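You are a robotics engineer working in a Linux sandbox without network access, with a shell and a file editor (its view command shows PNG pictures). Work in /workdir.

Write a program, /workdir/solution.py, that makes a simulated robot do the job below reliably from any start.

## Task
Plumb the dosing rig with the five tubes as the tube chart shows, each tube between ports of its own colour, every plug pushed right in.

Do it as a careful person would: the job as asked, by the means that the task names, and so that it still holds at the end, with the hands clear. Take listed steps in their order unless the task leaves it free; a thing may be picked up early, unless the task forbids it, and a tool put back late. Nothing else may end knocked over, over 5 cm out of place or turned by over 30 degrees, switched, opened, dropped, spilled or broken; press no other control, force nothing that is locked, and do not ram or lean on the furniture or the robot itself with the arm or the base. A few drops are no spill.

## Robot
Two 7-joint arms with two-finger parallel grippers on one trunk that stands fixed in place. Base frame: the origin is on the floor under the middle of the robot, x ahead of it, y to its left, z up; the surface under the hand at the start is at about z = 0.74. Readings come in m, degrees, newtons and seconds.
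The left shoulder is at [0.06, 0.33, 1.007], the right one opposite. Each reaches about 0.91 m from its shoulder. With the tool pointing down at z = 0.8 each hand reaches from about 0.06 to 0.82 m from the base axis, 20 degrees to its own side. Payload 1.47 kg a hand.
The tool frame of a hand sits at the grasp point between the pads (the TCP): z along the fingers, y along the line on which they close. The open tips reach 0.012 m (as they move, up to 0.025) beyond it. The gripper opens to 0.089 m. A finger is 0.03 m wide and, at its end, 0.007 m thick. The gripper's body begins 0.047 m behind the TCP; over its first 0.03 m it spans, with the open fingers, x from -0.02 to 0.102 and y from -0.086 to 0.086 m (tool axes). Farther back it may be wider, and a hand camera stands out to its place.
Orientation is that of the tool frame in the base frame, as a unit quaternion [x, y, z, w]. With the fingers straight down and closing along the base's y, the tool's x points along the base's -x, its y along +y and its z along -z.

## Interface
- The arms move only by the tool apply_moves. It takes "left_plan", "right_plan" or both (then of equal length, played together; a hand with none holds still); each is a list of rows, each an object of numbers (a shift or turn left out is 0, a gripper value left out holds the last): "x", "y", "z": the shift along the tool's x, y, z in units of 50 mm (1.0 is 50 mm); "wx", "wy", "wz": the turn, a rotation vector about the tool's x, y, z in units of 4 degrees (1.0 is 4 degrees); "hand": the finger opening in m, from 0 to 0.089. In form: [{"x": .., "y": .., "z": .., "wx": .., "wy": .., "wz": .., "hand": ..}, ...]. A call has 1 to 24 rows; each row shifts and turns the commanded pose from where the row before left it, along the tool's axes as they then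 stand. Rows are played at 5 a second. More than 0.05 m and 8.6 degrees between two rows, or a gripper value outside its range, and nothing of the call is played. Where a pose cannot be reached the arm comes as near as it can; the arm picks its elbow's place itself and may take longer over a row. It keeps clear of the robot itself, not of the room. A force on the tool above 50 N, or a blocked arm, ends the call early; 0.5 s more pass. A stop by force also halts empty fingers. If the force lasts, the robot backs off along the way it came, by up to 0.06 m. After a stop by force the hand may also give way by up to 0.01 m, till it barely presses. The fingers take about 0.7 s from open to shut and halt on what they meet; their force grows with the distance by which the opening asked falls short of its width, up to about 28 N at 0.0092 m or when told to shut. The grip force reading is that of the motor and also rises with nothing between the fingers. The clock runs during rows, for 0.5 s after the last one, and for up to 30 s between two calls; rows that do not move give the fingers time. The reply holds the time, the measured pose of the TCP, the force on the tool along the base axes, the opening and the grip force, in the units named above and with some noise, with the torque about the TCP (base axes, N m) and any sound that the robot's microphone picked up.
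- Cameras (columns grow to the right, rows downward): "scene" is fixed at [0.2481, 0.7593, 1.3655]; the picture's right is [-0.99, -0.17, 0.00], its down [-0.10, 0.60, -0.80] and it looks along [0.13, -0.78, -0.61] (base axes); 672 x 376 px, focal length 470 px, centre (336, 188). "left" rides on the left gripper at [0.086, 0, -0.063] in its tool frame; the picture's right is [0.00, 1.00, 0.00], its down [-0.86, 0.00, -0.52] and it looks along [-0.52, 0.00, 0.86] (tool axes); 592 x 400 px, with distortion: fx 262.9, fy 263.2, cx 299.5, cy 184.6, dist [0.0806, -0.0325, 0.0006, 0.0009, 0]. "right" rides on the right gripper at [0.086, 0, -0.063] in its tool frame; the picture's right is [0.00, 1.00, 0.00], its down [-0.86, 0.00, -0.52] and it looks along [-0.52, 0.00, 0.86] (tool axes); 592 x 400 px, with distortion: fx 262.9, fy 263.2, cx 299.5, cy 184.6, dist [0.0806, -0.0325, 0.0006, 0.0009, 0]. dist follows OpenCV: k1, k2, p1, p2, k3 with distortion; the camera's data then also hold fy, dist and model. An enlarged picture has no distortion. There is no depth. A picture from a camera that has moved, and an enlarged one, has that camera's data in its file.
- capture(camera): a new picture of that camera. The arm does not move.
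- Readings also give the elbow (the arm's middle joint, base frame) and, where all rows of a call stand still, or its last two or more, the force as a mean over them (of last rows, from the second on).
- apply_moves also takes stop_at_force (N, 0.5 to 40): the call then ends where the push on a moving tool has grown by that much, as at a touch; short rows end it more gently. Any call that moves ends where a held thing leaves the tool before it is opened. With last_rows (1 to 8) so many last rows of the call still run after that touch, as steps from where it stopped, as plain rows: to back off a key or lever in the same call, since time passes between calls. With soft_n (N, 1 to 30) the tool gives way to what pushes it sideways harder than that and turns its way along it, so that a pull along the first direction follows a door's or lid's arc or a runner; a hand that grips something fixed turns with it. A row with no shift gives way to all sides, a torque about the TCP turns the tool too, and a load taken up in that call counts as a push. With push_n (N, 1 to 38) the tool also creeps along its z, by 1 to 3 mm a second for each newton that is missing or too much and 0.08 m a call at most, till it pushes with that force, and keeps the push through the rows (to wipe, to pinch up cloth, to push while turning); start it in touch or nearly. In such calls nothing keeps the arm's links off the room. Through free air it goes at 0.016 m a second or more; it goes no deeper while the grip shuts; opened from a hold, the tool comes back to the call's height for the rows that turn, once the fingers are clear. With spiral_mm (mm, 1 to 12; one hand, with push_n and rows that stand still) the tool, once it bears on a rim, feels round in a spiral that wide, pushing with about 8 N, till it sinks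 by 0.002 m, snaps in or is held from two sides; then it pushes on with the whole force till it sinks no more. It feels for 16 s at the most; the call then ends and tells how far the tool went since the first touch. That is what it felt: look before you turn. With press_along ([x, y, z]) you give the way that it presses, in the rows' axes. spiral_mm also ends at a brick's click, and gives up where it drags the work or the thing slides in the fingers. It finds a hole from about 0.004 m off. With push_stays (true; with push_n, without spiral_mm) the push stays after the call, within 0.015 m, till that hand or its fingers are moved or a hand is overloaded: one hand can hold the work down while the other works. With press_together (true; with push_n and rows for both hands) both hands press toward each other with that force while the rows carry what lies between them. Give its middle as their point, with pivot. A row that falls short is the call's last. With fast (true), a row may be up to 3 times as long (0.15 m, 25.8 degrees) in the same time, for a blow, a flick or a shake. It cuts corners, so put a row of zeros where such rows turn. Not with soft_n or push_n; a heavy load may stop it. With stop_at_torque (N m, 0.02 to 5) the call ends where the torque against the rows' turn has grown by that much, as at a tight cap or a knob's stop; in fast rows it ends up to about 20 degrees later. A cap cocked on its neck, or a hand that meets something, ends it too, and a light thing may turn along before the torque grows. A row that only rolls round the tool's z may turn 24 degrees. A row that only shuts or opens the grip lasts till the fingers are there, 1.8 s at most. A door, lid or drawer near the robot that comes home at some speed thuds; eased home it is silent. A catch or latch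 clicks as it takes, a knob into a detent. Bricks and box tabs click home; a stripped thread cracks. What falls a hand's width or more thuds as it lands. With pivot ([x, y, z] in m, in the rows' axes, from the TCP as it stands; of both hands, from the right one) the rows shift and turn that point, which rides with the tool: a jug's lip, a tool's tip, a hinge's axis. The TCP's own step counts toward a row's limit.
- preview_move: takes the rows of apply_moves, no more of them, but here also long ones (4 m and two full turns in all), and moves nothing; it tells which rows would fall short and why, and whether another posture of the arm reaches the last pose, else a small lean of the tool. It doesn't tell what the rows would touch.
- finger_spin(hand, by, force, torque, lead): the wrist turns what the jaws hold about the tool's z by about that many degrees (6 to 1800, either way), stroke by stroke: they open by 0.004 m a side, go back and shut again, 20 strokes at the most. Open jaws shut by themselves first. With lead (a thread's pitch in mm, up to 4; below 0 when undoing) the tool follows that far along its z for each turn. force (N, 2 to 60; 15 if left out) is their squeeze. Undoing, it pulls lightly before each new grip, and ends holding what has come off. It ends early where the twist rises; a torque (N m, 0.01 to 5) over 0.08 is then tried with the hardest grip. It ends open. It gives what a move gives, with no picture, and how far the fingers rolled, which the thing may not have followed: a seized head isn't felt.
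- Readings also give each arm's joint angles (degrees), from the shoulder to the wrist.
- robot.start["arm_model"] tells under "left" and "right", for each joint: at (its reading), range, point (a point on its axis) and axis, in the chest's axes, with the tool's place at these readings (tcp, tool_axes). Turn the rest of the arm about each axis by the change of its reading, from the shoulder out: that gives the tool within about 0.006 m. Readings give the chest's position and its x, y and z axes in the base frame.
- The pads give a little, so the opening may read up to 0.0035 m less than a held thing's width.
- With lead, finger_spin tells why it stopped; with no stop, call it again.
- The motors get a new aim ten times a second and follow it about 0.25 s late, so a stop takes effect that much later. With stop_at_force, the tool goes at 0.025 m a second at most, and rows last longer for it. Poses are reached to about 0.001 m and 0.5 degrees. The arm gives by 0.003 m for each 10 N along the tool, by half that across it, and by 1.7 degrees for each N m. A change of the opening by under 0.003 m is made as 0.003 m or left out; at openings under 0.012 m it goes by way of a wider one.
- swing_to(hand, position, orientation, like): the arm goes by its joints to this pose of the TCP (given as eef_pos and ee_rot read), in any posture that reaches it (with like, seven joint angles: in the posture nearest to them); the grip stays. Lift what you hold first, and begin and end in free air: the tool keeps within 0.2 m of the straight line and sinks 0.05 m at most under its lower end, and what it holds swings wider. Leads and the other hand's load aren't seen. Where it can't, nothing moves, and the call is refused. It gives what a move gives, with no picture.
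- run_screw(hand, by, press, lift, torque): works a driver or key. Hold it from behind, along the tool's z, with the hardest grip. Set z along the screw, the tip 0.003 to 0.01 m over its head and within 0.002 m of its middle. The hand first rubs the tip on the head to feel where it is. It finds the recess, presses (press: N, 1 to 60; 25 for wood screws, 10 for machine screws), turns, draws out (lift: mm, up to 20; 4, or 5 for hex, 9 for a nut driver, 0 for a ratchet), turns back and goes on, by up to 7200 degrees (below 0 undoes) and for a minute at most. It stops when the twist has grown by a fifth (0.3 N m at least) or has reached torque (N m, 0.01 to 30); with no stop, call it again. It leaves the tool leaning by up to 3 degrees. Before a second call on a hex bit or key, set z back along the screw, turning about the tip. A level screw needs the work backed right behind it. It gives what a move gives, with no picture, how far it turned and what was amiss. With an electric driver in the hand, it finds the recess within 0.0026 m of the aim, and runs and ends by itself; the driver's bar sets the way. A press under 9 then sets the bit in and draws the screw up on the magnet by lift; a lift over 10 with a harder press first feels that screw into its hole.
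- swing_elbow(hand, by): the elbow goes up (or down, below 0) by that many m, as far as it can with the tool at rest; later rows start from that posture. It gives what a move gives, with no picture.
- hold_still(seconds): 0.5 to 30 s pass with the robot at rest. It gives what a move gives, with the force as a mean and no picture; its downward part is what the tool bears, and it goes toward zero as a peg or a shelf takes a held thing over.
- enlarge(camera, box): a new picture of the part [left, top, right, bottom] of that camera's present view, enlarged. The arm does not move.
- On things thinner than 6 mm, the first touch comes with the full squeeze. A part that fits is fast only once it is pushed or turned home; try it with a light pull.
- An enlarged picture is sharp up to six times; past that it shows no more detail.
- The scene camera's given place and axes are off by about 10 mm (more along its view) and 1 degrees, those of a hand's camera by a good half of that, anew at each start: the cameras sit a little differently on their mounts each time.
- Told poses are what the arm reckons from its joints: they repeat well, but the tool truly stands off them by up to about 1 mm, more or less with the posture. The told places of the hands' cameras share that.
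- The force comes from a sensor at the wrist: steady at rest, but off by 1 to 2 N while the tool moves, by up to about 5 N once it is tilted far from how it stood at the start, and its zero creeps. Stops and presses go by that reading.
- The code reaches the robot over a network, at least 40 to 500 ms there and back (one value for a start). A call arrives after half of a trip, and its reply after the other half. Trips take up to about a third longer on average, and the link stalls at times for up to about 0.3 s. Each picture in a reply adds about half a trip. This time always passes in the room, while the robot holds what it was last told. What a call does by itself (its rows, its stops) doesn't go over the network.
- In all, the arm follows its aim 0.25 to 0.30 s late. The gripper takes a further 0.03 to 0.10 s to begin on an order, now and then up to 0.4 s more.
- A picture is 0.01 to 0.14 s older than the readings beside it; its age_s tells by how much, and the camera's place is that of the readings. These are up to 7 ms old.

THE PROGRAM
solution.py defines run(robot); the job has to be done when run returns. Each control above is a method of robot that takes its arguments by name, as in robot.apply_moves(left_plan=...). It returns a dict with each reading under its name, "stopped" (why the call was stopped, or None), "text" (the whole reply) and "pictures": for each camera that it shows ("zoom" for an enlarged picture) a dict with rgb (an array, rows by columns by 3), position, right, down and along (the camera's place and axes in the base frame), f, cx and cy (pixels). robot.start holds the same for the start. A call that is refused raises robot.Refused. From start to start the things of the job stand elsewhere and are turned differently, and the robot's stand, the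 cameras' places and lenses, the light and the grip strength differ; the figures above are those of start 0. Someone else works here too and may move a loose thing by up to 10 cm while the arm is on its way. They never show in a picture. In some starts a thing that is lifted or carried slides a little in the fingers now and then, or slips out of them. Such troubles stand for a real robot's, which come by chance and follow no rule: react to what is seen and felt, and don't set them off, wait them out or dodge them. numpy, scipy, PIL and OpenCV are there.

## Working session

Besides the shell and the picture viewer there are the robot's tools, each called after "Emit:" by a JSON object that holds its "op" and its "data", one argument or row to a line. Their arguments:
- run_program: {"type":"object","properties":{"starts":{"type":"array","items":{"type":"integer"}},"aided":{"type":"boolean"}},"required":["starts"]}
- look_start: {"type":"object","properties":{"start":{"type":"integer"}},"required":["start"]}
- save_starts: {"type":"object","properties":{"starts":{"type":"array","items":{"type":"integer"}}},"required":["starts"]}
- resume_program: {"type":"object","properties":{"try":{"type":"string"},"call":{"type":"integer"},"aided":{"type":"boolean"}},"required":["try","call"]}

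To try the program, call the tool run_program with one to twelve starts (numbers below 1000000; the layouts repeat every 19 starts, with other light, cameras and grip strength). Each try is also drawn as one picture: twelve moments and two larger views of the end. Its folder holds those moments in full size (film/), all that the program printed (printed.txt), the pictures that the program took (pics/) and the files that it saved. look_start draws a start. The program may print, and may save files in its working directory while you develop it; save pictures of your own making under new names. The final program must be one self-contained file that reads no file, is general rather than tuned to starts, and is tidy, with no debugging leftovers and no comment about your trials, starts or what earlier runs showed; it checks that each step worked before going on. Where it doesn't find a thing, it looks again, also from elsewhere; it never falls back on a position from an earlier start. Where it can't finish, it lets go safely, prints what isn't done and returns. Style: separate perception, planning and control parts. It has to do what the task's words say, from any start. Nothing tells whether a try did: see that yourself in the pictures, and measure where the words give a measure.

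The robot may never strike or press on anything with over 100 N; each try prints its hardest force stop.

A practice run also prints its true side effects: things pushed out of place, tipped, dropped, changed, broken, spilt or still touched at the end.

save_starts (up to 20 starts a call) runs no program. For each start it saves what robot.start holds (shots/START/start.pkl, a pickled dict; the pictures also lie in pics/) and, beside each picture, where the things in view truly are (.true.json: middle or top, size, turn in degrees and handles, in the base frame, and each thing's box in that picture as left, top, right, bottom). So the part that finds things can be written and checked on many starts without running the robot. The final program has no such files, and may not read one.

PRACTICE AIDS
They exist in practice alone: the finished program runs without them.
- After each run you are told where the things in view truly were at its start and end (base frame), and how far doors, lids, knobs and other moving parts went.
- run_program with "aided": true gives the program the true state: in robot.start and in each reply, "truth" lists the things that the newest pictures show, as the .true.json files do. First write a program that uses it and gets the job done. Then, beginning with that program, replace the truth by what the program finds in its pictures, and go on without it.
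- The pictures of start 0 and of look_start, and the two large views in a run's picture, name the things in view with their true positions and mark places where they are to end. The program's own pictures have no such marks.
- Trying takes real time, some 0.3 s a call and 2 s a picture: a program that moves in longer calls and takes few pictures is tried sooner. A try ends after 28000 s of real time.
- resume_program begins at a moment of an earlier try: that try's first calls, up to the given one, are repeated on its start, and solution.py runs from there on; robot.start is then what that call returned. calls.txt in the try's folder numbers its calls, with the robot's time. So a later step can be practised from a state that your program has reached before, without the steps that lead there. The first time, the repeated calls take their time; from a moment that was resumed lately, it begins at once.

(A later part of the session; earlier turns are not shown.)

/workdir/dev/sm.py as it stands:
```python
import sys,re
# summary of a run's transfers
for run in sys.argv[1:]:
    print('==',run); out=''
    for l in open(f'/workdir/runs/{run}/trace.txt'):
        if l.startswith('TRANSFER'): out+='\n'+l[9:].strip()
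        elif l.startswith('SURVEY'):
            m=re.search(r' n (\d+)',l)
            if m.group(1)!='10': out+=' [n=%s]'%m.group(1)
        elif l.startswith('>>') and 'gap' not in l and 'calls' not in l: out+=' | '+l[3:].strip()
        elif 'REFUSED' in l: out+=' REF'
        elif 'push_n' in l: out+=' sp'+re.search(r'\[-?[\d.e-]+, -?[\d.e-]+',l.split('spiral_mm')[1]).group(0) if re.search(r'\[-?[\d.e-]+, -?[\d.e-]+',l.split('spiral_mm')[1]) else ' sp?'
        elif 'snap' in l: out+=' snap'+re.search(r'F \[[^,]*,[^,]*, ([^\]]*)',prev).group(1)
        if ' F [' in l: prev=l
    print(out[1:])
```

```bash
cd /workdir && python3 dev/sm.py 025_start37 | cut -c1-200; n=$(grep -n "turned too far" runs/025_start37/trace.txt | head -1 | cut -d: -f1); sed -n "$((n-26)),$((n+22))p" runs/025_start37/trace.txt | cut -c1-190
```

```text
== 025_start37
r b [-0.19 -0.05  0.01] dip -4 -> 1 cost 1.8 grip 0.3 sl 84 d4.7 o34 az 12 (0, 0) sp[-0.0001, 0.0006 snap25.2
l b [-0.08 -0.06  0.02] dip 32 -> 3 cost 0.9 grip 0.2 sl 84 d7.4 o34 az 0 (0, 0) sp[0.0002, -0.0004 snap21.4
l g [-0.18 -0.17  0.01] dip 0 -> 6 cost 2.1 grip 0.5 sl 80 d3.8 o34 az -24 (0, 0) sp[0.0, 0.0001 snap13.7
l g [-0.12  0.06  0.02] dip 38 -> 4 cost 2.4 grip 1.6 sl 89 d3.4 o34 az 0 (0, 0) | setback: the green plug has turned too far in the fingers
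r g [-0.12  0.06  0.02] dip 30 -> 4 cost 3.8 grip 3.1 sl 84 d7.8 o34 az 0 (0, 0) sp[0.0013, 0.0002 snap12.4
r g [-0.12  0.12  0.01] dip 0 -> 0 cost 5.4 grip 0.3 sl 84 d5.2 o34 az 12 (2, 3) sp[-0.0005, 0.0002 snap16.3 REF REF REF | a view was left out: the right arm fell short: None REF REF REF | a view was 
186 apply l t 368.7 w402+0.5 [0.3554, 0.0457, 0.8144] q [40, 3, 18, 151, -92, 41, 108] F [0.4, -0.2, 0.0] o 0.0336  
187 enlarge {'camera': 'left', 'box': [204, 133, 382, 253]} view 39
     fit m0.72 moved [ 0.3 -0.   0.4] 2.3 deg axis [-0.545  0.533 -0.647] truth [ 1.8 -0.4 -0.2]
188 apply l t 370.1 w403+0.6 [0.3783, 0.0473, 0.7919] q [39, 9, 16, 148, -102, 43, 116] F [0.5, -0.1, 0.1] o 0.0336  
189 enlarge {'camera': 'left', 'box': [184, 154, 398, 299]} view 40
     fit m0.68 moved [ 0.1  0.1 -0.1] 0.2 deg axis [-0.547  0.533 -0.645] truth [ 1.7 -0.5 -0.1]
190 apply l t 371.4 w405+0.6 [0.3834, 0.0472, 0.7868] q [43, 11, 11, 147, -104, 42, 117] F [0.8, -0.2, 0.1] o 0.0336  
191 apply l t 373.8 w405+2.2 [0.3986, 0.0484, 0.7748] q [42, 14, 10, 145, -108, 42, 119] F [0.5, -0.1, 0.4] o 0.0336 {'stop_at_force': 3} ["stopped in row 7 (left hand): touch lies on the ro
192 apply l t 374.8 w408+0.7 [0.398, 0.0483, 0.7759] q [42, 14, 10, 145, -107, 42, 119] F [0.3, -0.4, -0.1] o 0.0336  
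193 apply l t 376.1 w408+1.3 [0.398, 0.0484, 0.7758] q [42, 14, 10, 145, -107, 42, 119] F [0.4, -0.2, -0.2] o 0.0147  
194 apply l t 377.4 w410+1.6 [0.398, 0.0484, 0.7997] q [42, 9, 10, 146, -103, 40, 114] F [0.5, -0.2, -0.2] o 0.0147  
195 swing l t 378.7 w411+1.6 [0.4249, 0.007, 0.868] q [32, 8, 26, 136, -82, 50, 93] F [0.3, -0.3, -0.2] o 0.0147  
196 swing l t 380.2 w413+1.9 [0.4481, -0.0122, 0.874] q [24, 16, 37, 136, -104, 64, 122] F [0.7, -0.4, -0.2] o 0.0147  
197 swing l t 381.6 w415+1.8 [0.4836, -0.0244, 0.8663] q [15, 34, 47, 134, -125, 89, 142] F [0.8, -0.1, -0.4] o 0.0147  
198 swing l t 382.8 w416+1.4 [0.5055, -0.0258, 0.8569] q [13, 44, 47, 131, -136, 101, 148] F [0.7, -0.3, -0.1] o 0.0147  
199 enlarge {'camera': 'left', 'box': [177, 203, 403, 355]} view 41
     fit m0.72 moved [-4.3  1.4  0.5] 5.6 deg axis [-0.1   -0.002 -0.995] truth [ 3.1 -0.7 -3.9]
     fit m0.91 moved [-0.9  1.5 -4.4] 11.1 deg axis [-0.195 -0.003 -0.981] truth [ 0.1 -0.8  0.9]
     ring [0.  0.3 0. ]
200 apply l t 384.9 w419+1.9 [0.505, -0.0261, 0.8766] q [11, 41, 49, 132, -135, 99, 147] F [0.7, -0.2, -0.4] o 0.0147 {'stop_at_force': 5} 
201 swing l t 385.8 w421+1.1 [0.505, -0.0258, 0.8567] q [13, 44, 47, 131, -136, 101, 148] F [0.9, -0.4, 0.1] o 0.0147  
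202 swing l t 387.2 w422+2.1 [0.4649, -0.0196, 0.872] q [18, 25, 45, 135, -114, 78, 133] F [0.9, -0.1, -0.1] o 0.0147  
203 swing l t 388.7 w424+1.8 [0.4344, -0.0031, 0.873] q [27, 11, 32, 136, -94, 56, 109] F [0.6, -0.1, 0.0] o 0.0147  
204 swing l t 389.9 w426+1.6 [0.4061, 0.0293, 0.8478] q [36, 5, 20, 143, -86, 44, 98] F [0.2, -0.1, -0.1] o 0.0147  
205 swing l t 391.0 w428+1.6 [0.396, 0.0472, 0.8021] q [39, 9, 13, 146, -99, 39, 110] F [0.2, -0.3, 0.2] o 0.0147  
206 apply l t 393.1 w429+2.6 [0.3962, 0.0468, 0.7771] q [39, 14, 13, 145, -104, 41, 115] F [0.4, -0.1, 0.2] o 0.0147 {'stop_at_force': 3} 
>> setback: the green plug has turned too far in the fingers
207 apply l t 394.2 w432+1.2 [0.3961, 0.0469, 0.777] q [39, 14, 13, 145, -104, 41, 115] F [0.5, -0.3, 0.4] o 0.0255  
208 apply l t 396.1 w433+1.1 [0.3777, 0.0462, 0.7979] q [40, 8, 15, 148, -98, 41, 112] F [0.4, -0.2, -0.2] o 0.0255 {'stop_at_force': 8} 
209 apply l t 403.8 w434+3.6 [0.3778, 0.0461, 0.97] q [43, -22, 12, 149, -60, 41, 68] F [0.4, -0.2, -0.1] o 0.0255 {'stop_at_force': 5} 
210 swing l t 405.7 w438+1.0 [0.4409, 0.0838, 1.0378] q [34, -14, 2, 124, -10, 58, 42] F [0.3, -0.2, -0.3] o 0.0255  
211 apply l t 407.0 w439+0.7 [0.4407, 0.0837, 1.0377] q [34, -14, 2, 124, -10, 58, 42] F [0.2, -0.3, -0.1] o 0.0883  
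212 capture {'camera': 'left'} view 42
213 swing l t 411.9 w440+2.4 [0.3933, 0.1258, 1.0203] q [26, -7, -5, 116, 17, 85, -143] F [0.3, -0.2, 0.2] o 0.0883  
214 capture {'camera': 'left'} view 43
215 swing l t 415.2 w444+1.8 [0.0594, 0.65, 1.0378] q [-87, -5, -3, 110, 0, 105, -142] F [0.4, 0.4, 0.2] o 0.0883  
216 swing r t 418.5 w445+1.8 [0.3956, -0.2184, 1.0204] q [33, -12, -22, 119, 10, 88, -151] F [0.0, -0.3, -0.3] o 0.0883  
217 capture {'camera': 'right'} view 44
218 swing r t 423.2 w448+2.1 [0.4424, -0.1778, 1.0365] q [14, -24, 9, 132, -2, 58, 23] F [-0.1, -0.4, -0.2] o 0.0883  
219 capture {'camera': 'right'} view 45
SURVEY 4 [42, 43, 44, 45] n 10 in [1, 3, 6]
      gree [ 0.014 -0.12   0.053] [-0. -0. -1.] m1.00 err [ 1. -1.  0.] port 6 -> 3 0.68
      gree [-0.09  -0.189  0.008] [ 0.18 -0.98  0.03] m0.64 err [ 1.  0. -0.] port None -> 2 0.67
      gree [-0.118  0.118  0.008] [-0.09  1.    0.02] m0.63 err [ 1. -1.  0.] port None -> 1 0.67
      gree [-0.121  0.059  0.017] [-0.72  0.47 -0.51] m0.52 err [ 2. -1. -0.] port None -> 0 0.68
      blue [0.002 0.135 0.078] [-0. -0. -1.] m1.00 err [ 1. -0.  1.] port 1 -> 5 0.19
      blue [0.    0.021 0.069] [-0. -0. -1.] m1.00 err [ 1. -0.  0.] port 3 -> 4 0.19
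      blue [-0.037 -0.32   0.009] [ 0.22 -0.97  0.07] m0.64 err [-0.  1. -1.] port None -> 7 0.59
      blue [-0.119 -0.022  0.009] [-0.28  0.96  0.01] m0.59 err [ 0.  0. -0.] port None -> 6 0.59
```

```bash
cd /workdir && n=$(grep -n "fell short" runs/025_start37/trace.txt | head -1 | cut -d: -f1); sed -n "$((n-30)),$((n+7))p" runs/025_start37/trace.txt | cut -c1-230 | grep -v "fit\|ring"; echo; n=$(grep -n "passed its" runs/025_start29/trace.txt | head -1 | cut -d: -f1); sed -n "$((n-12)),$((n+3))p" runs/025_start29/trace.txt | cut -c1-170
```

```text
290 apply r t 549.6 w565+2.0 [0.5084, 0.2085, 0.855] q [66, 58, 4, 78, -96, 82, 135] F [0.0, -0.3, -0.5] o 0.0147  
291 enlarge {'camera': 'right', 'box': [190, 208, 412, 359]} view 58
292 apply r t 551.0 w568+1.3 [0.5098, 0.2087, 0.8478] q [67, 59, 4, 76, -96, 83, 135] F [0.1, -0.4, -0.6] o 0.0147  
293 hold_ r t 552.2 w570+1.1 [0.5095, 0.2086, 0.8479] q [67, 59, 4, 76, -96, 83, 136] F [0.1, -0.2, -0.4] M [-0.01, -0.04, 0.04] o 0.0147  
294 apply r t 554.5 w571+2.4 [0.5091, 0.2089, 0.8379] q [67, 61, 4, 76, -96, 83, 136] F [0.5, -0.6, -0.2] o 0.0147 {'stop_at_force': 2.5} ["stopped in row 6 (right hand): touch lies on the row's line, as far along as the tool got"
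295 apply r t 557.7 w573+3.7 [0.5094, 0.2086, 0.8293] q [67, 63, 4, 74, -96, 84, 137] F [0.3, -0.2, 0.8] o 0.0147 {'push_n': 10, 'spiral_mm': 5} ['the right : [-0.0005, 0.0002, -0.0051]', 'stopped in row 3 (right hand): it sank an
296 apply r t 559.0 w577+1.0 [0.5094, 0.2087, 0.8292] q [68, 63, 4, 73, -96, 84, 137] F [-2.3, -2.5, 6.3] M [-0.1, -0.03, 0.0] o 0.0147  
297 apply r t 560.4 w578+1.3 [0.5095, 0.2089, 0.8292] q [68, 63, 4, 73, -96, 84, 136] F [-3.3, -3.4, 8.5] M [-0.16, -0.14, -0.01] o 0.0147  
298 apply r t 561.7 w579+1.2 [0.5094, 0.2086, 0.8292] q [68, 63, 4, 73, -96, 84, 137] F [-1.2, -0.6, 10.1] M [-0.08, -0.18, 0.07] o 0.0147  
299 apply r t 563.0 w580+1.0 [0.5093, 0.2087, 0.8291] q [68, 64, 3, 73, -96, 85, 137] F [-1.0, -1.3, 12.3] M [-0.11, -0.19, 0.04] o 0.0147  
300 apply r t 564.3 w581+1.1 [0.5092, 0.2087, 0.829] q [68, 64, 3, 73, -96, 85, 137] F [-2.3, -2.3, 14.5] M [-0.15, -0.25, 0.01] o 0.0147  
301 apply r t 565.6 w582+1.2 [0.5091, 0.2091, 0.8284] q [68, 63, 3, 73, -96, 84, 137] F [-0.9, -0.5, 16.3] M [-0.09, -0.28, 0.05] o 0.0147  
302 apply r t 567.0 w584+1.6 [0.5097, 0.2089, 0.8245] q [68, 64, 3, 73, -96, 84, 137] F [1.0, 0.7, 12.1] M [-0.02, -0.24, 0.11] o 0.0147  ['heard: snap']
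303 apply r t 568.5 w585+1.2 [0.5097, 0.2088, 0.8245] q [68, 64, 3, 73, -96, 84, 137] F [0.1, -0.2, -0.3] o 0.0255  
304 apply r t 569.4 w587+0.5 [0.5067, 0.2058, 0.8265] q [67, 62, 4, 75, -95, 84, 136] F [0.0, -0.2, -0.2] o 0.0255  
305 apply r t 571.0 w587+0.7 [0.4778, 0.2132, 0.8316] q [70, 61, 5, 76, -94, 86, 136] F [0.0, -0.5, -0.4] o 0.0255  
306 enlarge {'camera': 'right', 'box': [196, 151, 390, 283]} view 59
>>    gap 0 -0.001295879868022154
307 apply r t 573.0 w589+1.1 [0.4536, 0.2186, 0.8371] q [72, 60, 6, 77, -92, 88, 136] F [0.1, -0.3, -0.2] o 0.0255 {'stop_at_force': 8} 
308 apply r t 577.8 w590+3.0 [0.4532, 0.218, 0.935] q [71, 48, 6, 82, -91, 88, 130] F [0.1, -0.4, -0.2] o 0.0255 {'stop_at_force': 5} ['right hand out of reach, approached as far as the arm can: row 6 (row 6: the arm would meet th
REFUSED swing_to it found no way there; nothing moved
REFUSED swing_to it found no way there; nothing moved
REFUSED swing_to it found no way there; nothing moved
309 apply r t 579.3 w593+0.9 [0.4531, 0.2182, 0.9358] q [71, 48, 6, 82, -91, 88, 130] F [0.0, -0.5, -0.3] o 0.0255  ['right hand out of reach, approached as far as the arm can: row 1 (row 1: the arm would meet the other arm; sho']
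>> a view was left out: the right arm fell short: None
REFUSED swing_to it found no way there; nothing moved
REFUSED swing_to it found no way there; nothing moved
REFUSED swing_to it found no way there; nothing moved
310 apply r t 580.9 w595+0.7 [0.4531, 0.2182, 0.9358] q [71, 48, 6, 82, -91, 88, 130] F [0.0, -0.4, -0.3] o 0.0255  ['right hand out of reach, approached as far as the arm can: row 1 (row 1: the arm would meet the other arm; sho']
>> a view was left out: the right arm fell short: None
REFUSED swing_to it found no way there; nothing moved
REFUSED swing_to it found no way there; nothing moved

122 apply r t 240.1 w264+2.0 [0.4835, 0.2491, 0.7993] q [52, 48, 6, 80, -36, 36, 67] F [-1.9, -0.4, 2.2] o 0.0148  
123 swing r t 241.7 w266+2.0 [0.4969, 0.2427, 0.8731] q [50, 52, 16, 61, -38, 65, 62] F [-1.3, -0.4, 2.2] o 0.0148  
124 swing r t 243.2 w268+1.7 [0.5127, 0.2358, 0.885] q [53, 44, 11, 78, -67, 55, 92] F [-3.1, -1.8, 5.4] o 0.0148  
125 swing r t 244.7 w270+1.8 [0.5423, 0.2311, 0.8783] q [58, 49, 6, 82, -97, 61, 123] F [-5.0, -2.7, 8.2] o 0.0148  
126 apply r t 246.2 w272+1.6 [0.5414, 0.2315, 0.8983] q [58, 47, 6, 82, -96, 61, 121] F [-5.1, -2.5, 8.0] o 0.0148 {'stop_at_force': 5} 
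127 swing r t 247.1 w273+1.3 [0.5417, 0.2315, 0.8796] q [58, 49, 6, 82, -96, 61, 123] F [-4.6, -2.3, 8.3] o 0.0148  
>> the plug was not put back: the tube is caught
>> setback: the tube is caught
128 apply r t 248.2 w274+1.2 [0.5417, 0.2315, 0.8781] q [58, 49, 6, 82, -96, 61, 123] F [-4.5, -2.5, 8.2] o 0.0255  
129 apply r t 250.0 w276+1.9 [0.5174, 0.2317, 0.8904] q [60, 46, 7, 85, -95, 63, 124] F [-4.6, -2.6, 7.9] o 0.0255 {'stop_at_force': 8} 
130 apply r t 253.9 w278+4.8 [0.5178, 0.2321, 0.9693] q [59, 38, 8, 86, -91, 63, 116] F [-3.8, -3.1, 6.3] o 0.0255 {'stop_at_force': 5} 
131 swing r t 254.9 w282+1.5 [0.5183, 0.232, 1.0182] q [58, 34, 9, 84, -89, 63, 110] F [-3.7, -4.2, 4.6] o 0.0261  
132 swing r t 257.2 w284+3.3 [0.4964, -0.0423, 1.0125] q [30, 0, 9, 113, -17, 56, 45] F [-0.3, -2.2, 3.5] o 0.0212  ['heard: pop', 'stopped (right hand): the force on the
>> a view was left out: stopped (right hand): the force on the tool passed its limit at 53 N (the readings are from after the stop); the commanded pose is now the measure
133 swing r t 261.9 w287+3.9 [0.4422, -0.1172, 1.0202] q [17, 2, 3, 106, 17, 86, -144] F [0.1, 1.4, -0.9] o 0.0203  ['heard: thud']
134 apply r t 263.1 w291+0.8 [0.4421, -0.1171, 1.0202] q [17, 2, 3, 106, 17, 86, -144] F [0.2, 1.1, -0.8] o 0.0887  
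```

```bash
cd /workdir && python3 dev/sm.py 025_start33 | cut -c1-200; grep -A10 "SURVEY [012] " runs/025_start33/trace.txt | cut -c1-120; cd dev; python3 st.py 025_start33:0 | grep move | cut -c1-150
```

```text
== 025_start33
r g [-0.13  0.26  0.01] dip -2 -> 4 cost 2.0 grip 0.5 sl 84 d3.6 o34 az 36 (0, 0) sp[-0.0003, 0.0002 snap17.1
l g [-0.04 -0.22  0.02] dip 35 -> 6 cost 2.6 grip 2.2 sl 80 d4.7 o34 az -12 (0, 0) sp[0.0, -0.0006 snap20.5
r b [-0.19  0.15  0.01] dip -2 -> 1 cost 1.9 grip 0.3 sl 84 d4.8 o34 az 12 (0, 0) sp[-0.0001, 0.0002 snap17.7 [n=8]
r b [-0.09 -0.04  0.02] dip 43 -> 3 cost 1.4 grip 1.0 sl 84 d7.6 o34 az 0 (0, 0) sp[-0.0002, 0.0006 snap15.6 [n=8]
r g [-0.26 -0.1   0.01] dip -5 -> 2 cost 2.7 grip 0.3 sl 84 d4.8 o34 az -12 (0, 1) REF sp[0.0012, 0.0002 snap14.7 [n=8]
r g [-0.12  0.26  0.02] dip 30 -> 0 cost 0.6 grip 0.2 sl 84 d7.5 o34 az 0 (0, 0) sp[-0.0007, 0.0001 snap17.9 [n=8]
r y [-0.09  0.24  0.01] dip -2 -> 9 cost 7.0 grip 0.8 sl 84 d5.4 o34 az -50 (2, 1) sp[0.0015, 0.0002 snap13.9 [n=8]
l y [-0.09 -0.12  0.02] dip 44 -> 8 cost 0.3 grip 0.0 sl 80 d9.6 o34 az 0 (0, 0) sp[0.0007, -0.0005 snap13.4 [n=8] | not done: pump OUT blue has no plug; mixer IN blue has no plug
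SURVEY 0 [4, 5, 10, 11] n 10 in []
      gree [-0.258 -0.099  0.008] [-0.09 -0.99  0.06] m0.70 err [-0. -2. -2.] port None -> 2 0.42
      gree [-0.169 -0.049  0.009] [-0.13 -0.99  0.09] m0.63 err [-1. -1. -2.] port None -> 3 0.40
      gree [-0.231  0.208  0.007] [0.1  0.99 0.02] m0.61 err [-2. -2. -1.] port None -> 0 0.42
      gree [-0.131  0.258  0.007] [0.15 0.99 0.04] m0.56 err [-2. -1.  0.] port None -> 1 0.40
      blue [-0.263 -0.216  0.007] [ 0.11 -0.99 -0.02] m0.68 err [-0. -1. -0.] port None -> 6 0.48
      blue [-0.192  0.152  0.008] [0.27 0.96 0.05] m0.65 err [-3. -1. -0.] port None -> 7 0.54
      blue [-0.2    0.074  0.009] [ 0.53  0.85 -0.02] m0.63 err [-1. -0. -2.] port None -> 4 0.48
      blue [-0.321 -0.118 -0.01 ] [-0.53 -0.84 -0.12] m0.48 err [ -4.   5. -13.] port None -> 5 0.54
      yell [-0.076 -0.065  0.009] [ 0.02 -1.    0.07] m0.62 err [-0. -0. -2.] port None -> 9 0.48
      yell [-0.089  0.243  0.007] [-0.02  1.   -0.01] m0.58 err [-2. -1. -0.] port None -> 8 0.48
--
SURVEY 1 [17, 18, 19, 20] n 10 in [4]
      gree [ 0.    -0.021  0.068] [-0. -0. -1.] m1.00 err [-1.  0.  1.] port 4 -> 3 0.62
      gree [-0.258 -0.099  0.008] [-0.1  -0.99  0.06] m0.70 err [-0. -2. -2.] port None -> 2 0.41
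      gree [-0.231  0.208  0.008] [0.1  1.   0.01] m0.60 err [-2. -2. -1.] port None -> 1 0.41
      gree [-0.043 -0.219  0.018] [-0.56 -0.6  -0.57] m0.54 err [ 2. -0. -0.] port None -> 0 0.62
      blue [-0.263 -0.216  0.008] [ 0.1  -0.99 -0.05] m0.67 err [-0. -1. -1.] port None -> 5 0.47
      blue [-0.2    0.074  0.008] [0.55 0.83 0.04] m0.67 err [-1. -1. -1.] port None -> 4 0.47
      blue [-0.192  0.152  0.009] [0.27 0.96 0.05] m0.64 err [-3. -0. -1.] port None -> 7 0.52
      blue [-0.322 -0.116 -0.012] [-0.56 -0.7  -0.45] m0.52 err [ -3.   2. -10.] port None -> 6 0.52
      yell [-0.076 -0.065  0.008] [ 0.02 -1.    0.05] m0.63 err [-0. -0. -2.] port None -> 9 0.49
      yell [-0.088  0.243  0.008] [-0.02  1.    0.01] m0.58 err [-2. -1. -1.] port None -> 8 0.49
--
SURVEY 2 [26, 27, 28, 29] n 10 in [4, 6]
      gree [ 0.    -0.021  0.068] [-0. -0. -1.] m1.00 err [-1.  0.  1.] port 4 -> 1 0.36
      gree [ 0.014 -0.12   0.053] [-0. -0. -1.] m1.00 err [-0.  0.  0.] port 6 -> 0 0.36
      gree [-0.258 -0.099  0.008] [-0.09 -0.99  0.06] m0.69 err [-0. -2. -2.] port None -> 3 0.41
      gree [-0.231  0.208  0.008] [0.09 1.   0.01] m0.61 err [-2. -2. -1.] port None -> 2 0.41
      blue [-0.263 -0.216  0.008] [ 0.15 -0.99  0.05] m0.66 err [-1. -1. -2.] port None -> 5 0.47
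      blue [-0.2    0.074  0.008] [0.54 0.84 0.01] m0.65 err [-1. -0. -1.] port None -> 4 0.47
      blue [-0.192  0.152  0.008] [0.27 0.96 0.04] m0.64 err [-2. -0. -0.] port None -> 7 0.52
      blue [-0.321 -0.118 -0.01 ] [-0.56 -0.75 -0.35] m0.48 err [ -4.   3. -12.] port None -> 6 0.52
      yell [-0.076 -0.065  0.008] [ 0.01 -1.    0.05] m0.62 err [ 0. -0. -1.] port None -> 9 0.50
      yell [-0.088  0.243  0.009] [-0.01  1.    0.05] m0.55 err [-2. -0. -2.] port None -> 8 0.50
  move 6.2 g [-0.26 -0.1   0.01] 0 grips 4 [(13, (14.0, (4, 2))), (8, (10.8, (4, 3)))]
  move 6.2 g [-0.26 -0.1   0.01] 2 grips 4 [(10, (22.4, (0, 1))), (9, (7.5, (0, 1)))]
  move 6.2 g [-0.26 -0.1   0.01] 4 grips 4 [(12, None), (16, (17.4, (4, 1)))]
  move 4.6 g [-0.26 -0.1   0.01] 6 grips 4 [(0, None), (0, None)]
  move 2.2 g [-0.17 -0.05  0.01] 0 grips 2 [(22, (6.2, (0, 1))), (14, (5.3, (2, 3)))]
  move 0.7 g [-0.17 -0.05  0.01] 2 grips 2 [(14, (2.0, (0, 0))), (15, (2.5, (0, 1)))]
  move 2.2 g [-0.17 -0.05  0.01] 4 grips 2 [(21, (5.0, (2, 1))), (21, (3.7, (0, 1)))]
  move 0.6 g [-0.17 -0.05  0.01] 6 grips 2 [(8, (2.3, (0, 0))), (14, (5.1, (0, 2)))]
  move 3.1 g [-0.23  0.21  0.01] 0 grips 4 [(22, (5.2, (0, 1))), (14, (3.2, (1, 3)))]
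  move 6.3 g [-0.23  0.21  0.01] 2 grips 4 [(14, (3.4, (0, 0))), (15, None)]
  move 3.1 g [-0.23  0.21  0.01] 4 grips 4 [(21, (2.6, (0, 1))), (21, (1.9, (0, 0)))]
  move 4.6 g [-0.23  0.21  0.01] 6 grips 4 [(8, (3.6, (0, 0))), (14, (5.0, (1, 1)))]
  move 0.3 g [-0.13  0.26  0.01] 0 grips 2 [(22, (5.0, (0, 1))), (14, (3.3, (1, 3)))]
  move 2.0 g [-0.13  0.26  0.01] 2 grips 2 [(14, (3.4, (0, 0))), (15, None)]
  move 0.3 g [-0.13  0.26  0.01] 4 grips 2 [(21, (2.5, (0, 1))), (21, (2.0, (0, 0)))]
  move 1.9 g [-0.13  0.26  0.01] 6 grips 2 [(8, (3.7, (0, 0))), (14, (5.7, (0, 1)))]
  move 4.6 b [-0.26 -0.22  0.01] 1 grips 4 [(22, (5.5, (0, 1))), (18, (3.8, (0, 0)))]
  move 3.7 b [-0.26 -0.22  0.01] 3 grips 4 [(16, (2.2, (0, 0))), (17, (3.3, (0, 1)))]
  move 4.6 b [-0.26 -0.22  0.01] 5 grips 4 [(21, None), (22, (3.8, (0, 0)))]
  move 3.0 b [-0.26 -0.22  0.01] 7 grips 4 [(10, (2.7, (0, 2))), (14, (4.0, (0, 3)))]
  move 3.1 b [-0.19  0.15  0.01] 1 grips 4 [(22, (3.8, (0, 1))), (18, (1.9, (0, 0)))]
  move 5.3 b [-0.19  0.15  0.01] 3 grips 4 [(16, (3.2, (0, 0))), (17, (3.9, (1, 0)))]
  move 3.1 b [-0.19  0.15  0.01] 5 grips 4 [(21, (2.1, (0, 1))), (22, (2.0, (0, 0)))]
  move 4.6 b [-0.19  0.15  0.01] 7 grips 4 [(10, (4.0, (0, 2))), (14, (5.6, (3, 0)))]
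  move 4.2 b [-0.2   0.07  0.01] 1 grips 7 [(17, (9.5, (1, 1))), (16, (23.6, (2, 0)))]
  move 6.4 b [-0.2   0.07  0.01] 3 grips 7 [(11, None), (11, (10.4, (5, 0)))]
  move 4.2 b [-0.2   0.07  0.01] 5 grips 7 [(12, (6.9, (0, 1))), (17, (20.2, (1, 2)))]
  move 5.7 b [-0.2   0.07  0.01] 7 grips 7 [(0, None), (0, None)]
  move 6.3 b [-0.32 -0.12 -0.01] 1 grips 0 
  move 5.4 b [-0.32 -0.12 -0.01] 3 grips 0 
  move 6.3 b [-0.32 -0.12 -0.01] 5 grips 0 
  move 4.8 b [-0.32 -0.12 -0.01] 7 grips 0 
  move 2.0 y [-0.08 -0.07  0.01] 8 grips 3 [(14, None), (15, None)]
  move 0.4 y [-0.08 -0.07  0.01] 9 grips 3 [(11, None), (23, (7.3, (1, 1)))]
  move 0.5 y [-0.09  0.24  0.01] 8 grips 3 [(14, None), (15, (9.3, (2, 0)))]
  move 2.1 y [-0.09  0.24  0.01] 9 grips 3 [(11, None), (23, (6.9, (2, 1)))]
```

View /workdir/dev/v.png

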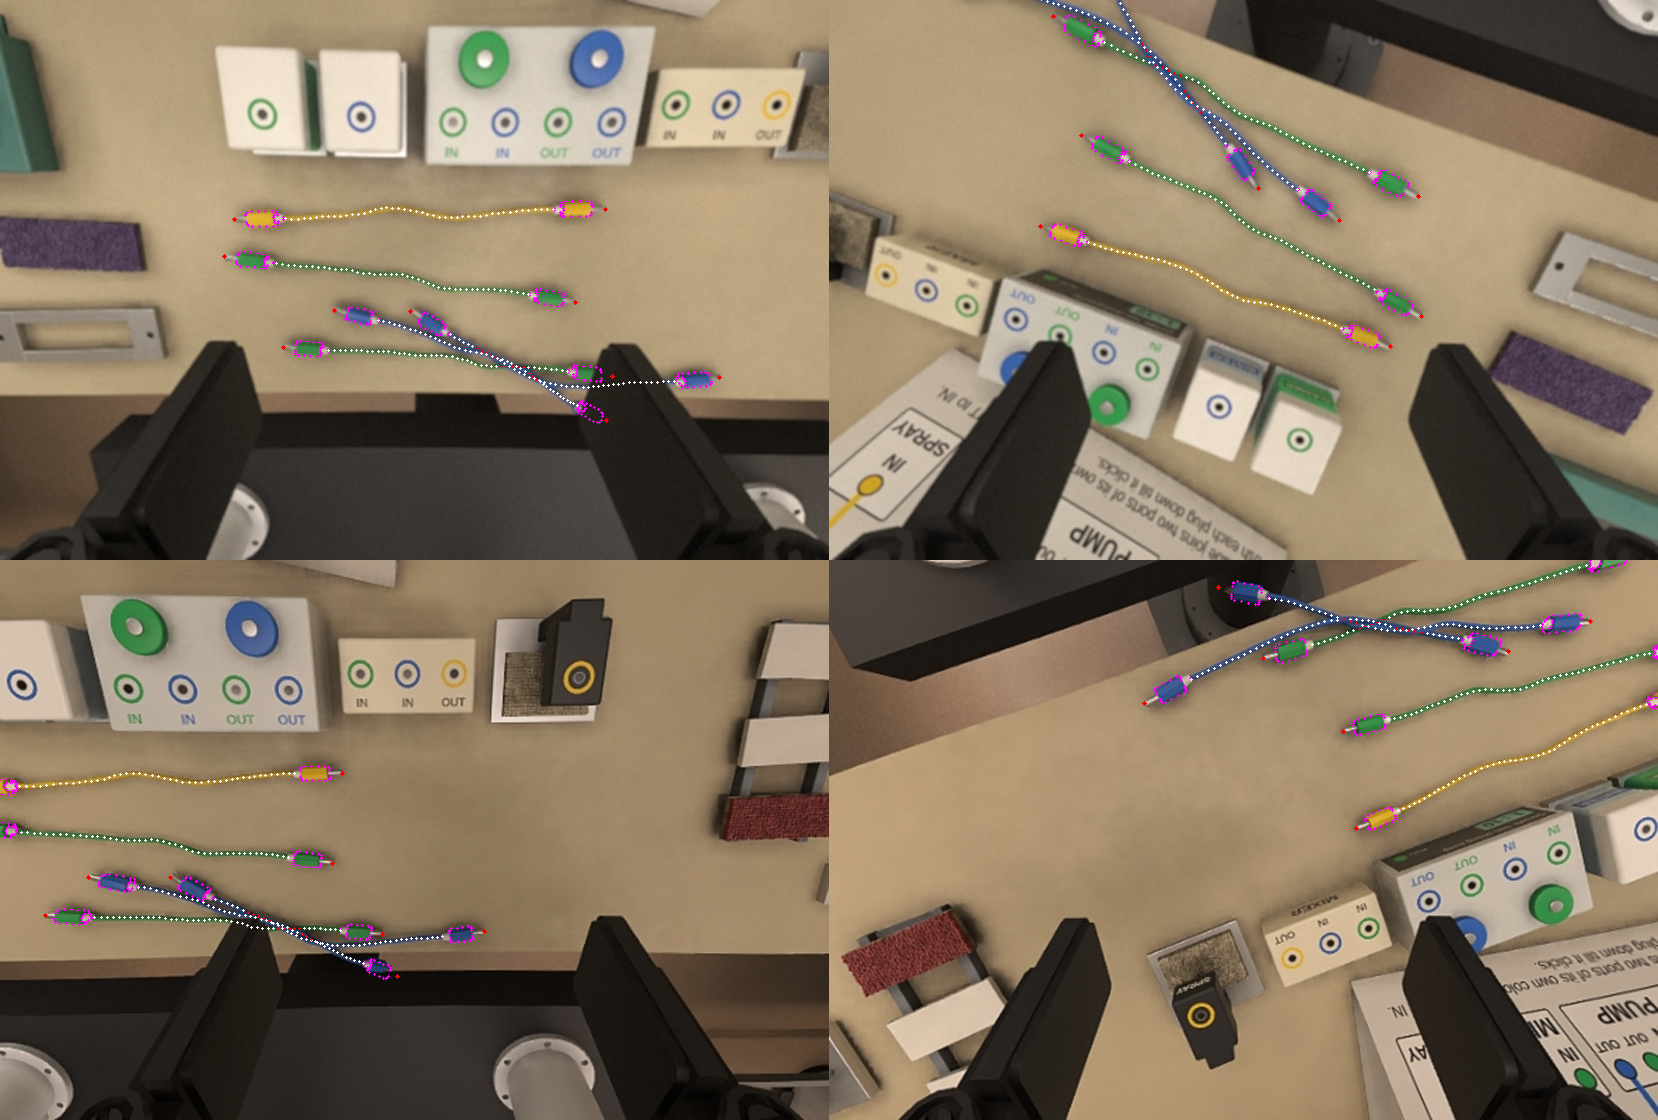

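```bash
cd /workdir && cat build.sh && wc -l src/*.py dev/notes.py && cat src/p0*.py src/p3_*.py 2>/dev/null | head -400
```

```text
#!/bin/bash
cd /workdir
cat src/p0.py src/p1*.py src/p2*.py src/p3*.py src/p4.py > dev/core.py
if [ "$1" = final ]; then cp dev/core.py solution.py; else cat dev/core.py $1 src/dbg.py > solution.py; fi
python3 -m py_compile solution.py && wc -l solution.py
    58 src/dbg.py
   144 src/p0.py
   198 src/p1.py
    74 src/p1b.py
   334 src/p1c.py
   241 src/p2.py
   438 src/p2b.py
   164 src/p3.py
   234 src/p3b.py
   153 src/p4.py
    20 dev/notes.py
  2058 total
"""Plumb the dosing rig: plug five tubes into the ports that the tube chart pairs.

The program repeats one cycle until every port is filled: survey the bench with the hand
cameras, choose a loose plug and its port, grip the plug across its body, stand it upright,
aim it by sight, push it home and check that it holds.

Parts: description of the equipment, perception, planning, control, and the job itself.
Lengths are in metres and angles in radians unless a name says otherwise.
"""
import itertools
from contextlib import contextmanager
from dataclasses import dataclass

import cv2
import numpy as np
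from scipy.linalg import block_diag
from scipy.ndimage import map_coordinates, uniform_filter1d
from scipy.optimize import least_squares
from scipy.spatial.distance import cdist
from scipy.spatial.transform import Rotation

# ======================================================================================
# The equipment
# ======================================================================================

TABLE_Z = 0.74
BENCH_COLOUR = np.array([1.13, 1.0, 0.77])              # red, green and blue under neutral light
UP = np.array([0.0, 0.0, 1.0])
HANDS = ("left", "right")
SIDE = {"left": 1.0, "right": -1.0}
COLOURS = ("green", "blue", "yellow")

# The rig's own frame: origin on the bench under the middle of the pump's ports, x to the
# rig's back, y along the row toward the cleaner.
PORTS = (
    ("cleaner OUT", "green", (0.002, 0.210, 0.066)),
    ("water OUT", "blue", (0.002, 0.135, 0.066)),
    ("pump IN green", "green", (0.0, 0.063, 0.056)),
    ("pump IN blue", "blue", (0.0, 0.021, 0.056)),
    ("pump OUT green", "green", (0.0, -0.021, 0.056)),
    ("pump OUT blue", "blue", (0.0, -0.063, 0.056)),
    ("mixer IN green", "green", (0.014, -0.120, 0.040)),
    ("mixer IN blue", "blue", (0.014, -0.160, 0.040)),
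    ("mixer OUT", "yellow", (0.014, -0.200, 0.040)),
    ("spray IN", "yellow", (0.006, -0.290, 0.080)),
)
PORT_NAME = [p[0] for p in PORTS]
PORT_COLOUR = [p[1] for p in PORTS]
PORT_PLACE = np.array([p[2] for p in PORTS])
CHART = ((0, 2), (1, 3), (4, 6), (5, 7), (8, 9))       # the tube chart, from OUT to IN
MATE = {a: b for pair in CHART for a, b in (pair, pair[::-1])}
RING_RADIUS = 0.0096                                    # middle of a port's coloured ring
RING_EDGE = 0.0108                                      # its outer edge

# Solid parts of the bench in the rig's frame, as (low corner, high corner).
RIG_BOXES = np.array([
    ((-0.028, 0.174, 0.0), (0.048, 0.246, 0.066)),      # cleaner
    ((-0.028, 0.103, 0.0), (0.048, 0.167, 0.066)),      # water
    ((-0.036, 0.100, 0.0), (0.052, 0.250, 0.006)),      # their trays
    ((-0.032, -0.086, 0.0), (0.068, 0.086, 0.056)),     # pump
    ((0.023, -0.062, 0.0), (0.062, 0.062, 0.066)),      # its knobs
    ((-0.018, -0.219, 0.0), (0.044, -0.101, 0.040)),    # mixer
    ((-0.012, -0.308, 0.0), (0.062, -0.272, 0.080)),    # spray head and post
    ((-0.024, -0.334, 0.0), (0.056, -0.246, 0.012)),    # spray tray
    ((0.090, -1.0, 0.0), (0.9, 1.0, 0.10)),             # the charts, leaning back
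    ((0.130, -1.0, 0.0), (0.9, 1.0, 0.20)),
    ((0.170, -1.0, 0.0), (0.9, 1.0, 0.32)),
    ((-0.28, 0.355, 0.0), (0.2, 1.0, 0.025)),           # other work at both sides
    ((-0.07, 0.38, 0.0), (0.2, 1.0, 0.10)),
    ((-0.28, 0.52, 0.0), (0.2, 1.0, 0.10)),
    ((-0.28, -1.0, 0.0), (0.2, -0.46, 0.04)),
    ((-0.28, -1.0, 0.0), (0.2, -0.59, 0.10)),
])
ARCHES = np.array([((-0.04, -0.32, 0.0), (0.10, 0.24, 0.21))])      # room that fitted tubes may take up
BENCH_EDGE = -0.275                                     # x of the bench's front edge

# A plug, measured along its axis from the middle of its body toward the spigot.
BODY_HALF = 0.013
BODY_RADIUS = 0.0075
COLLAR_END = -0.021
COLLAR_RADIUS = (0.0046, 0.0032)                        # at the body, at the tube
SPIGOT_END = 0.027
SPIGOT_RADIUS = 0.00275
TUBE_RADIUS = 0.0022
TUBE_LENGTH = 0.27

# A hand, in its tool frame.
CAMERA_PLACE = np.array([0.086, 0.0, -0.063])
CAMERA_AXES = Rotation.from_matrix(
    np.array([[0.0, 1.0, 0.0], [-0.857, 0.0, -0.515], [-0.515, 0.0, 0.857]]).T).as_matrix()
FINGER_TIP = 0.0255                                     # reach of nearly shut fingers past the TCP
FINGER_HALF = 0.015
WIDE_OPEN = 0.089


def finger_outline(opening):
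    """Points on the skin of the two fingers, from the tips backward."""
    tip = FINGER_TIP - 0.0135 * (opening / WIDE_OPEN) ** 3
    sections = ((0.0, 0.007), (0.008, 0.007), (0.016, 0.007), (0.017, 0.013), (0.028, 0.014),
                (0.040, 0.016), (0.050, 0.022), (0.060, 0.033))
    return np.array([(x, side * (opening / 2 + y), tip - back)
                     for (back, thick), side in itertools.product(sections, (-1, 1))
                     for x, y in itertools.product(np.linspace(-FINGER_HALF, FINGER_HALF, 5), (0.0, thick))])


def body_outline(opening):
    """Points on the skin of the gripper's body and its camera."""
    knuckle = 0.064 + 0.022 * opening / WIDE_OPEN
    sections = ((-0.047, 0.017, knuckle - 0.010), (-0.060, 0.019, knuckle), (-0.078, 0.024, 0.060),
                (-0.100, 0.033, 0.052), (-0.125, 0.038, 0.044), (-0.150, 0.040, 0.040))
    points = [(sx * x, sy * y, z) for z, x, y in sections for sx in (-1, 0, 1) for sy in np.linspace(-1, 1, 9)]
    points += itertools.product((-0.056,), (-0.017, 0.0, 0.017), (-0.080, -0.099, -0.118))
    points += itertools.product((0.078, 0.096, 0.115), (-0.022, 0.0, 0.022), (-0.052, -0.072, -0.092))
    return np.array(points + [(0.04, 0.0, -0.11), (0.06, 0.0, -0.095)])


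def hand_outline(opening):
    return np.vstack([finger_outline(opening), body_outline(opening)])


def unit(v):
    v = np.asarray(v, float)
    return v / np.maximum(np.linalg.norm(v, axis=-1, keepdims=True), 1e-12)


def turn(vector):
    """Rotation matrix (or a stack of them) of a rotation vector."""
    return Rotation.from_rotvec(vector).as_matrix()


def turn_of(matrix):
    """Rotation vector (or a stack of them) of a rotation matrix."""
    return Rotation.from_matrix(matrix).as_rotvec()


def across(axis):
    """Two unit vectors square to an axis and to each other."""
    first = unit(np.cross(axis, np.eye(3)[np.argmin(np.abs(axis))]))
    return first, np.cross(axis, first)


def angle_between(a, b):
    return float(np.arccos(np.clip(np.dot(unit(a), unit(b)), -1.0, 1.0)))
```

```bash
cd /workdir && ls src dev runs | head -200
```

```text
dev:
aid.py
base.py
c1.pkl
c10.pkl
c14.pkl
c18.pkl
c3.pkl
c5.pkl
c7.pkl
c9.pkl
cam.py
core.py
core_old.py
e1.py
e2.py
e3.py
e4.py
e5.py
e6.py
e7.py
e8.py
held.pkl
kin.py
ld.py
lib.py
m_left_0.png
m_left_1.png
m_left_2.png
m_left_3.png
m_right_0.png
m_right_1.png
m_right_2.png
m_right_3.png
m_scene_0.png
m_scene_1.png
m_scene_2.png
m_scene_3.png
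mkheld.py
mkstates.py
mont.py
notes.py
o0.txt
o1.txt
pics.py
shots.py
sm.py
st.py
states23.pkl
states24.pkl
states24b.pkl
t1.py
t10.py
t11.py
t12.py
t13.py
t14.py
t15.py
t16.py
t17.py
t18.py
t19.py
t2.py
t20.py
t21.py
t22.py
t23.py
t24.py
t25.py
t3.py
t30.py
t31.py
t32.py
t33.py
t34.py
t35.py
t4.py
t40.py
t41.py
t42.py
t43.py
t44.py
t45.py
t46.py
t5.py
t6.py
t7.py
t8.py
t9.py
tr.py
v.png
v1.png
x.py

runs:
002_start1
003_start0
004_start0
005_start0
006_start0
007_start0
008_start0
008_start14
008_start9
009_start0
010_start0
011_start9
012_start0
013_start0
014_start0
015_start0
016_start0
017_start0
018_start1
018_start10
018_start14
018_start18
018_start3
018_start5
018_start7
018_start9
019_start0
019_start1
019_start3
019_start7
020_start0
021_start0
022_start0
023_start0
023_start1
023_start10
023_start14
023_start3
023_start5
023_start7
023_start9
024_start0
024_start11
024_start12
024_start13
024_start15
024_start16
024_start17
024_start2
024_start3
024_start4
024_start6
024_start8
025_start19
025_start20
025_start21
025_start23
025_start24
025_start25
025_start26
025_start28
025_start29
025_start33
025_start35
025_start37

src:
dbg.py
p0.py
p1.py
p1b.py
p1c.py
p2.py
p2b.py
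p3.py
p3b.py
p4.py
```

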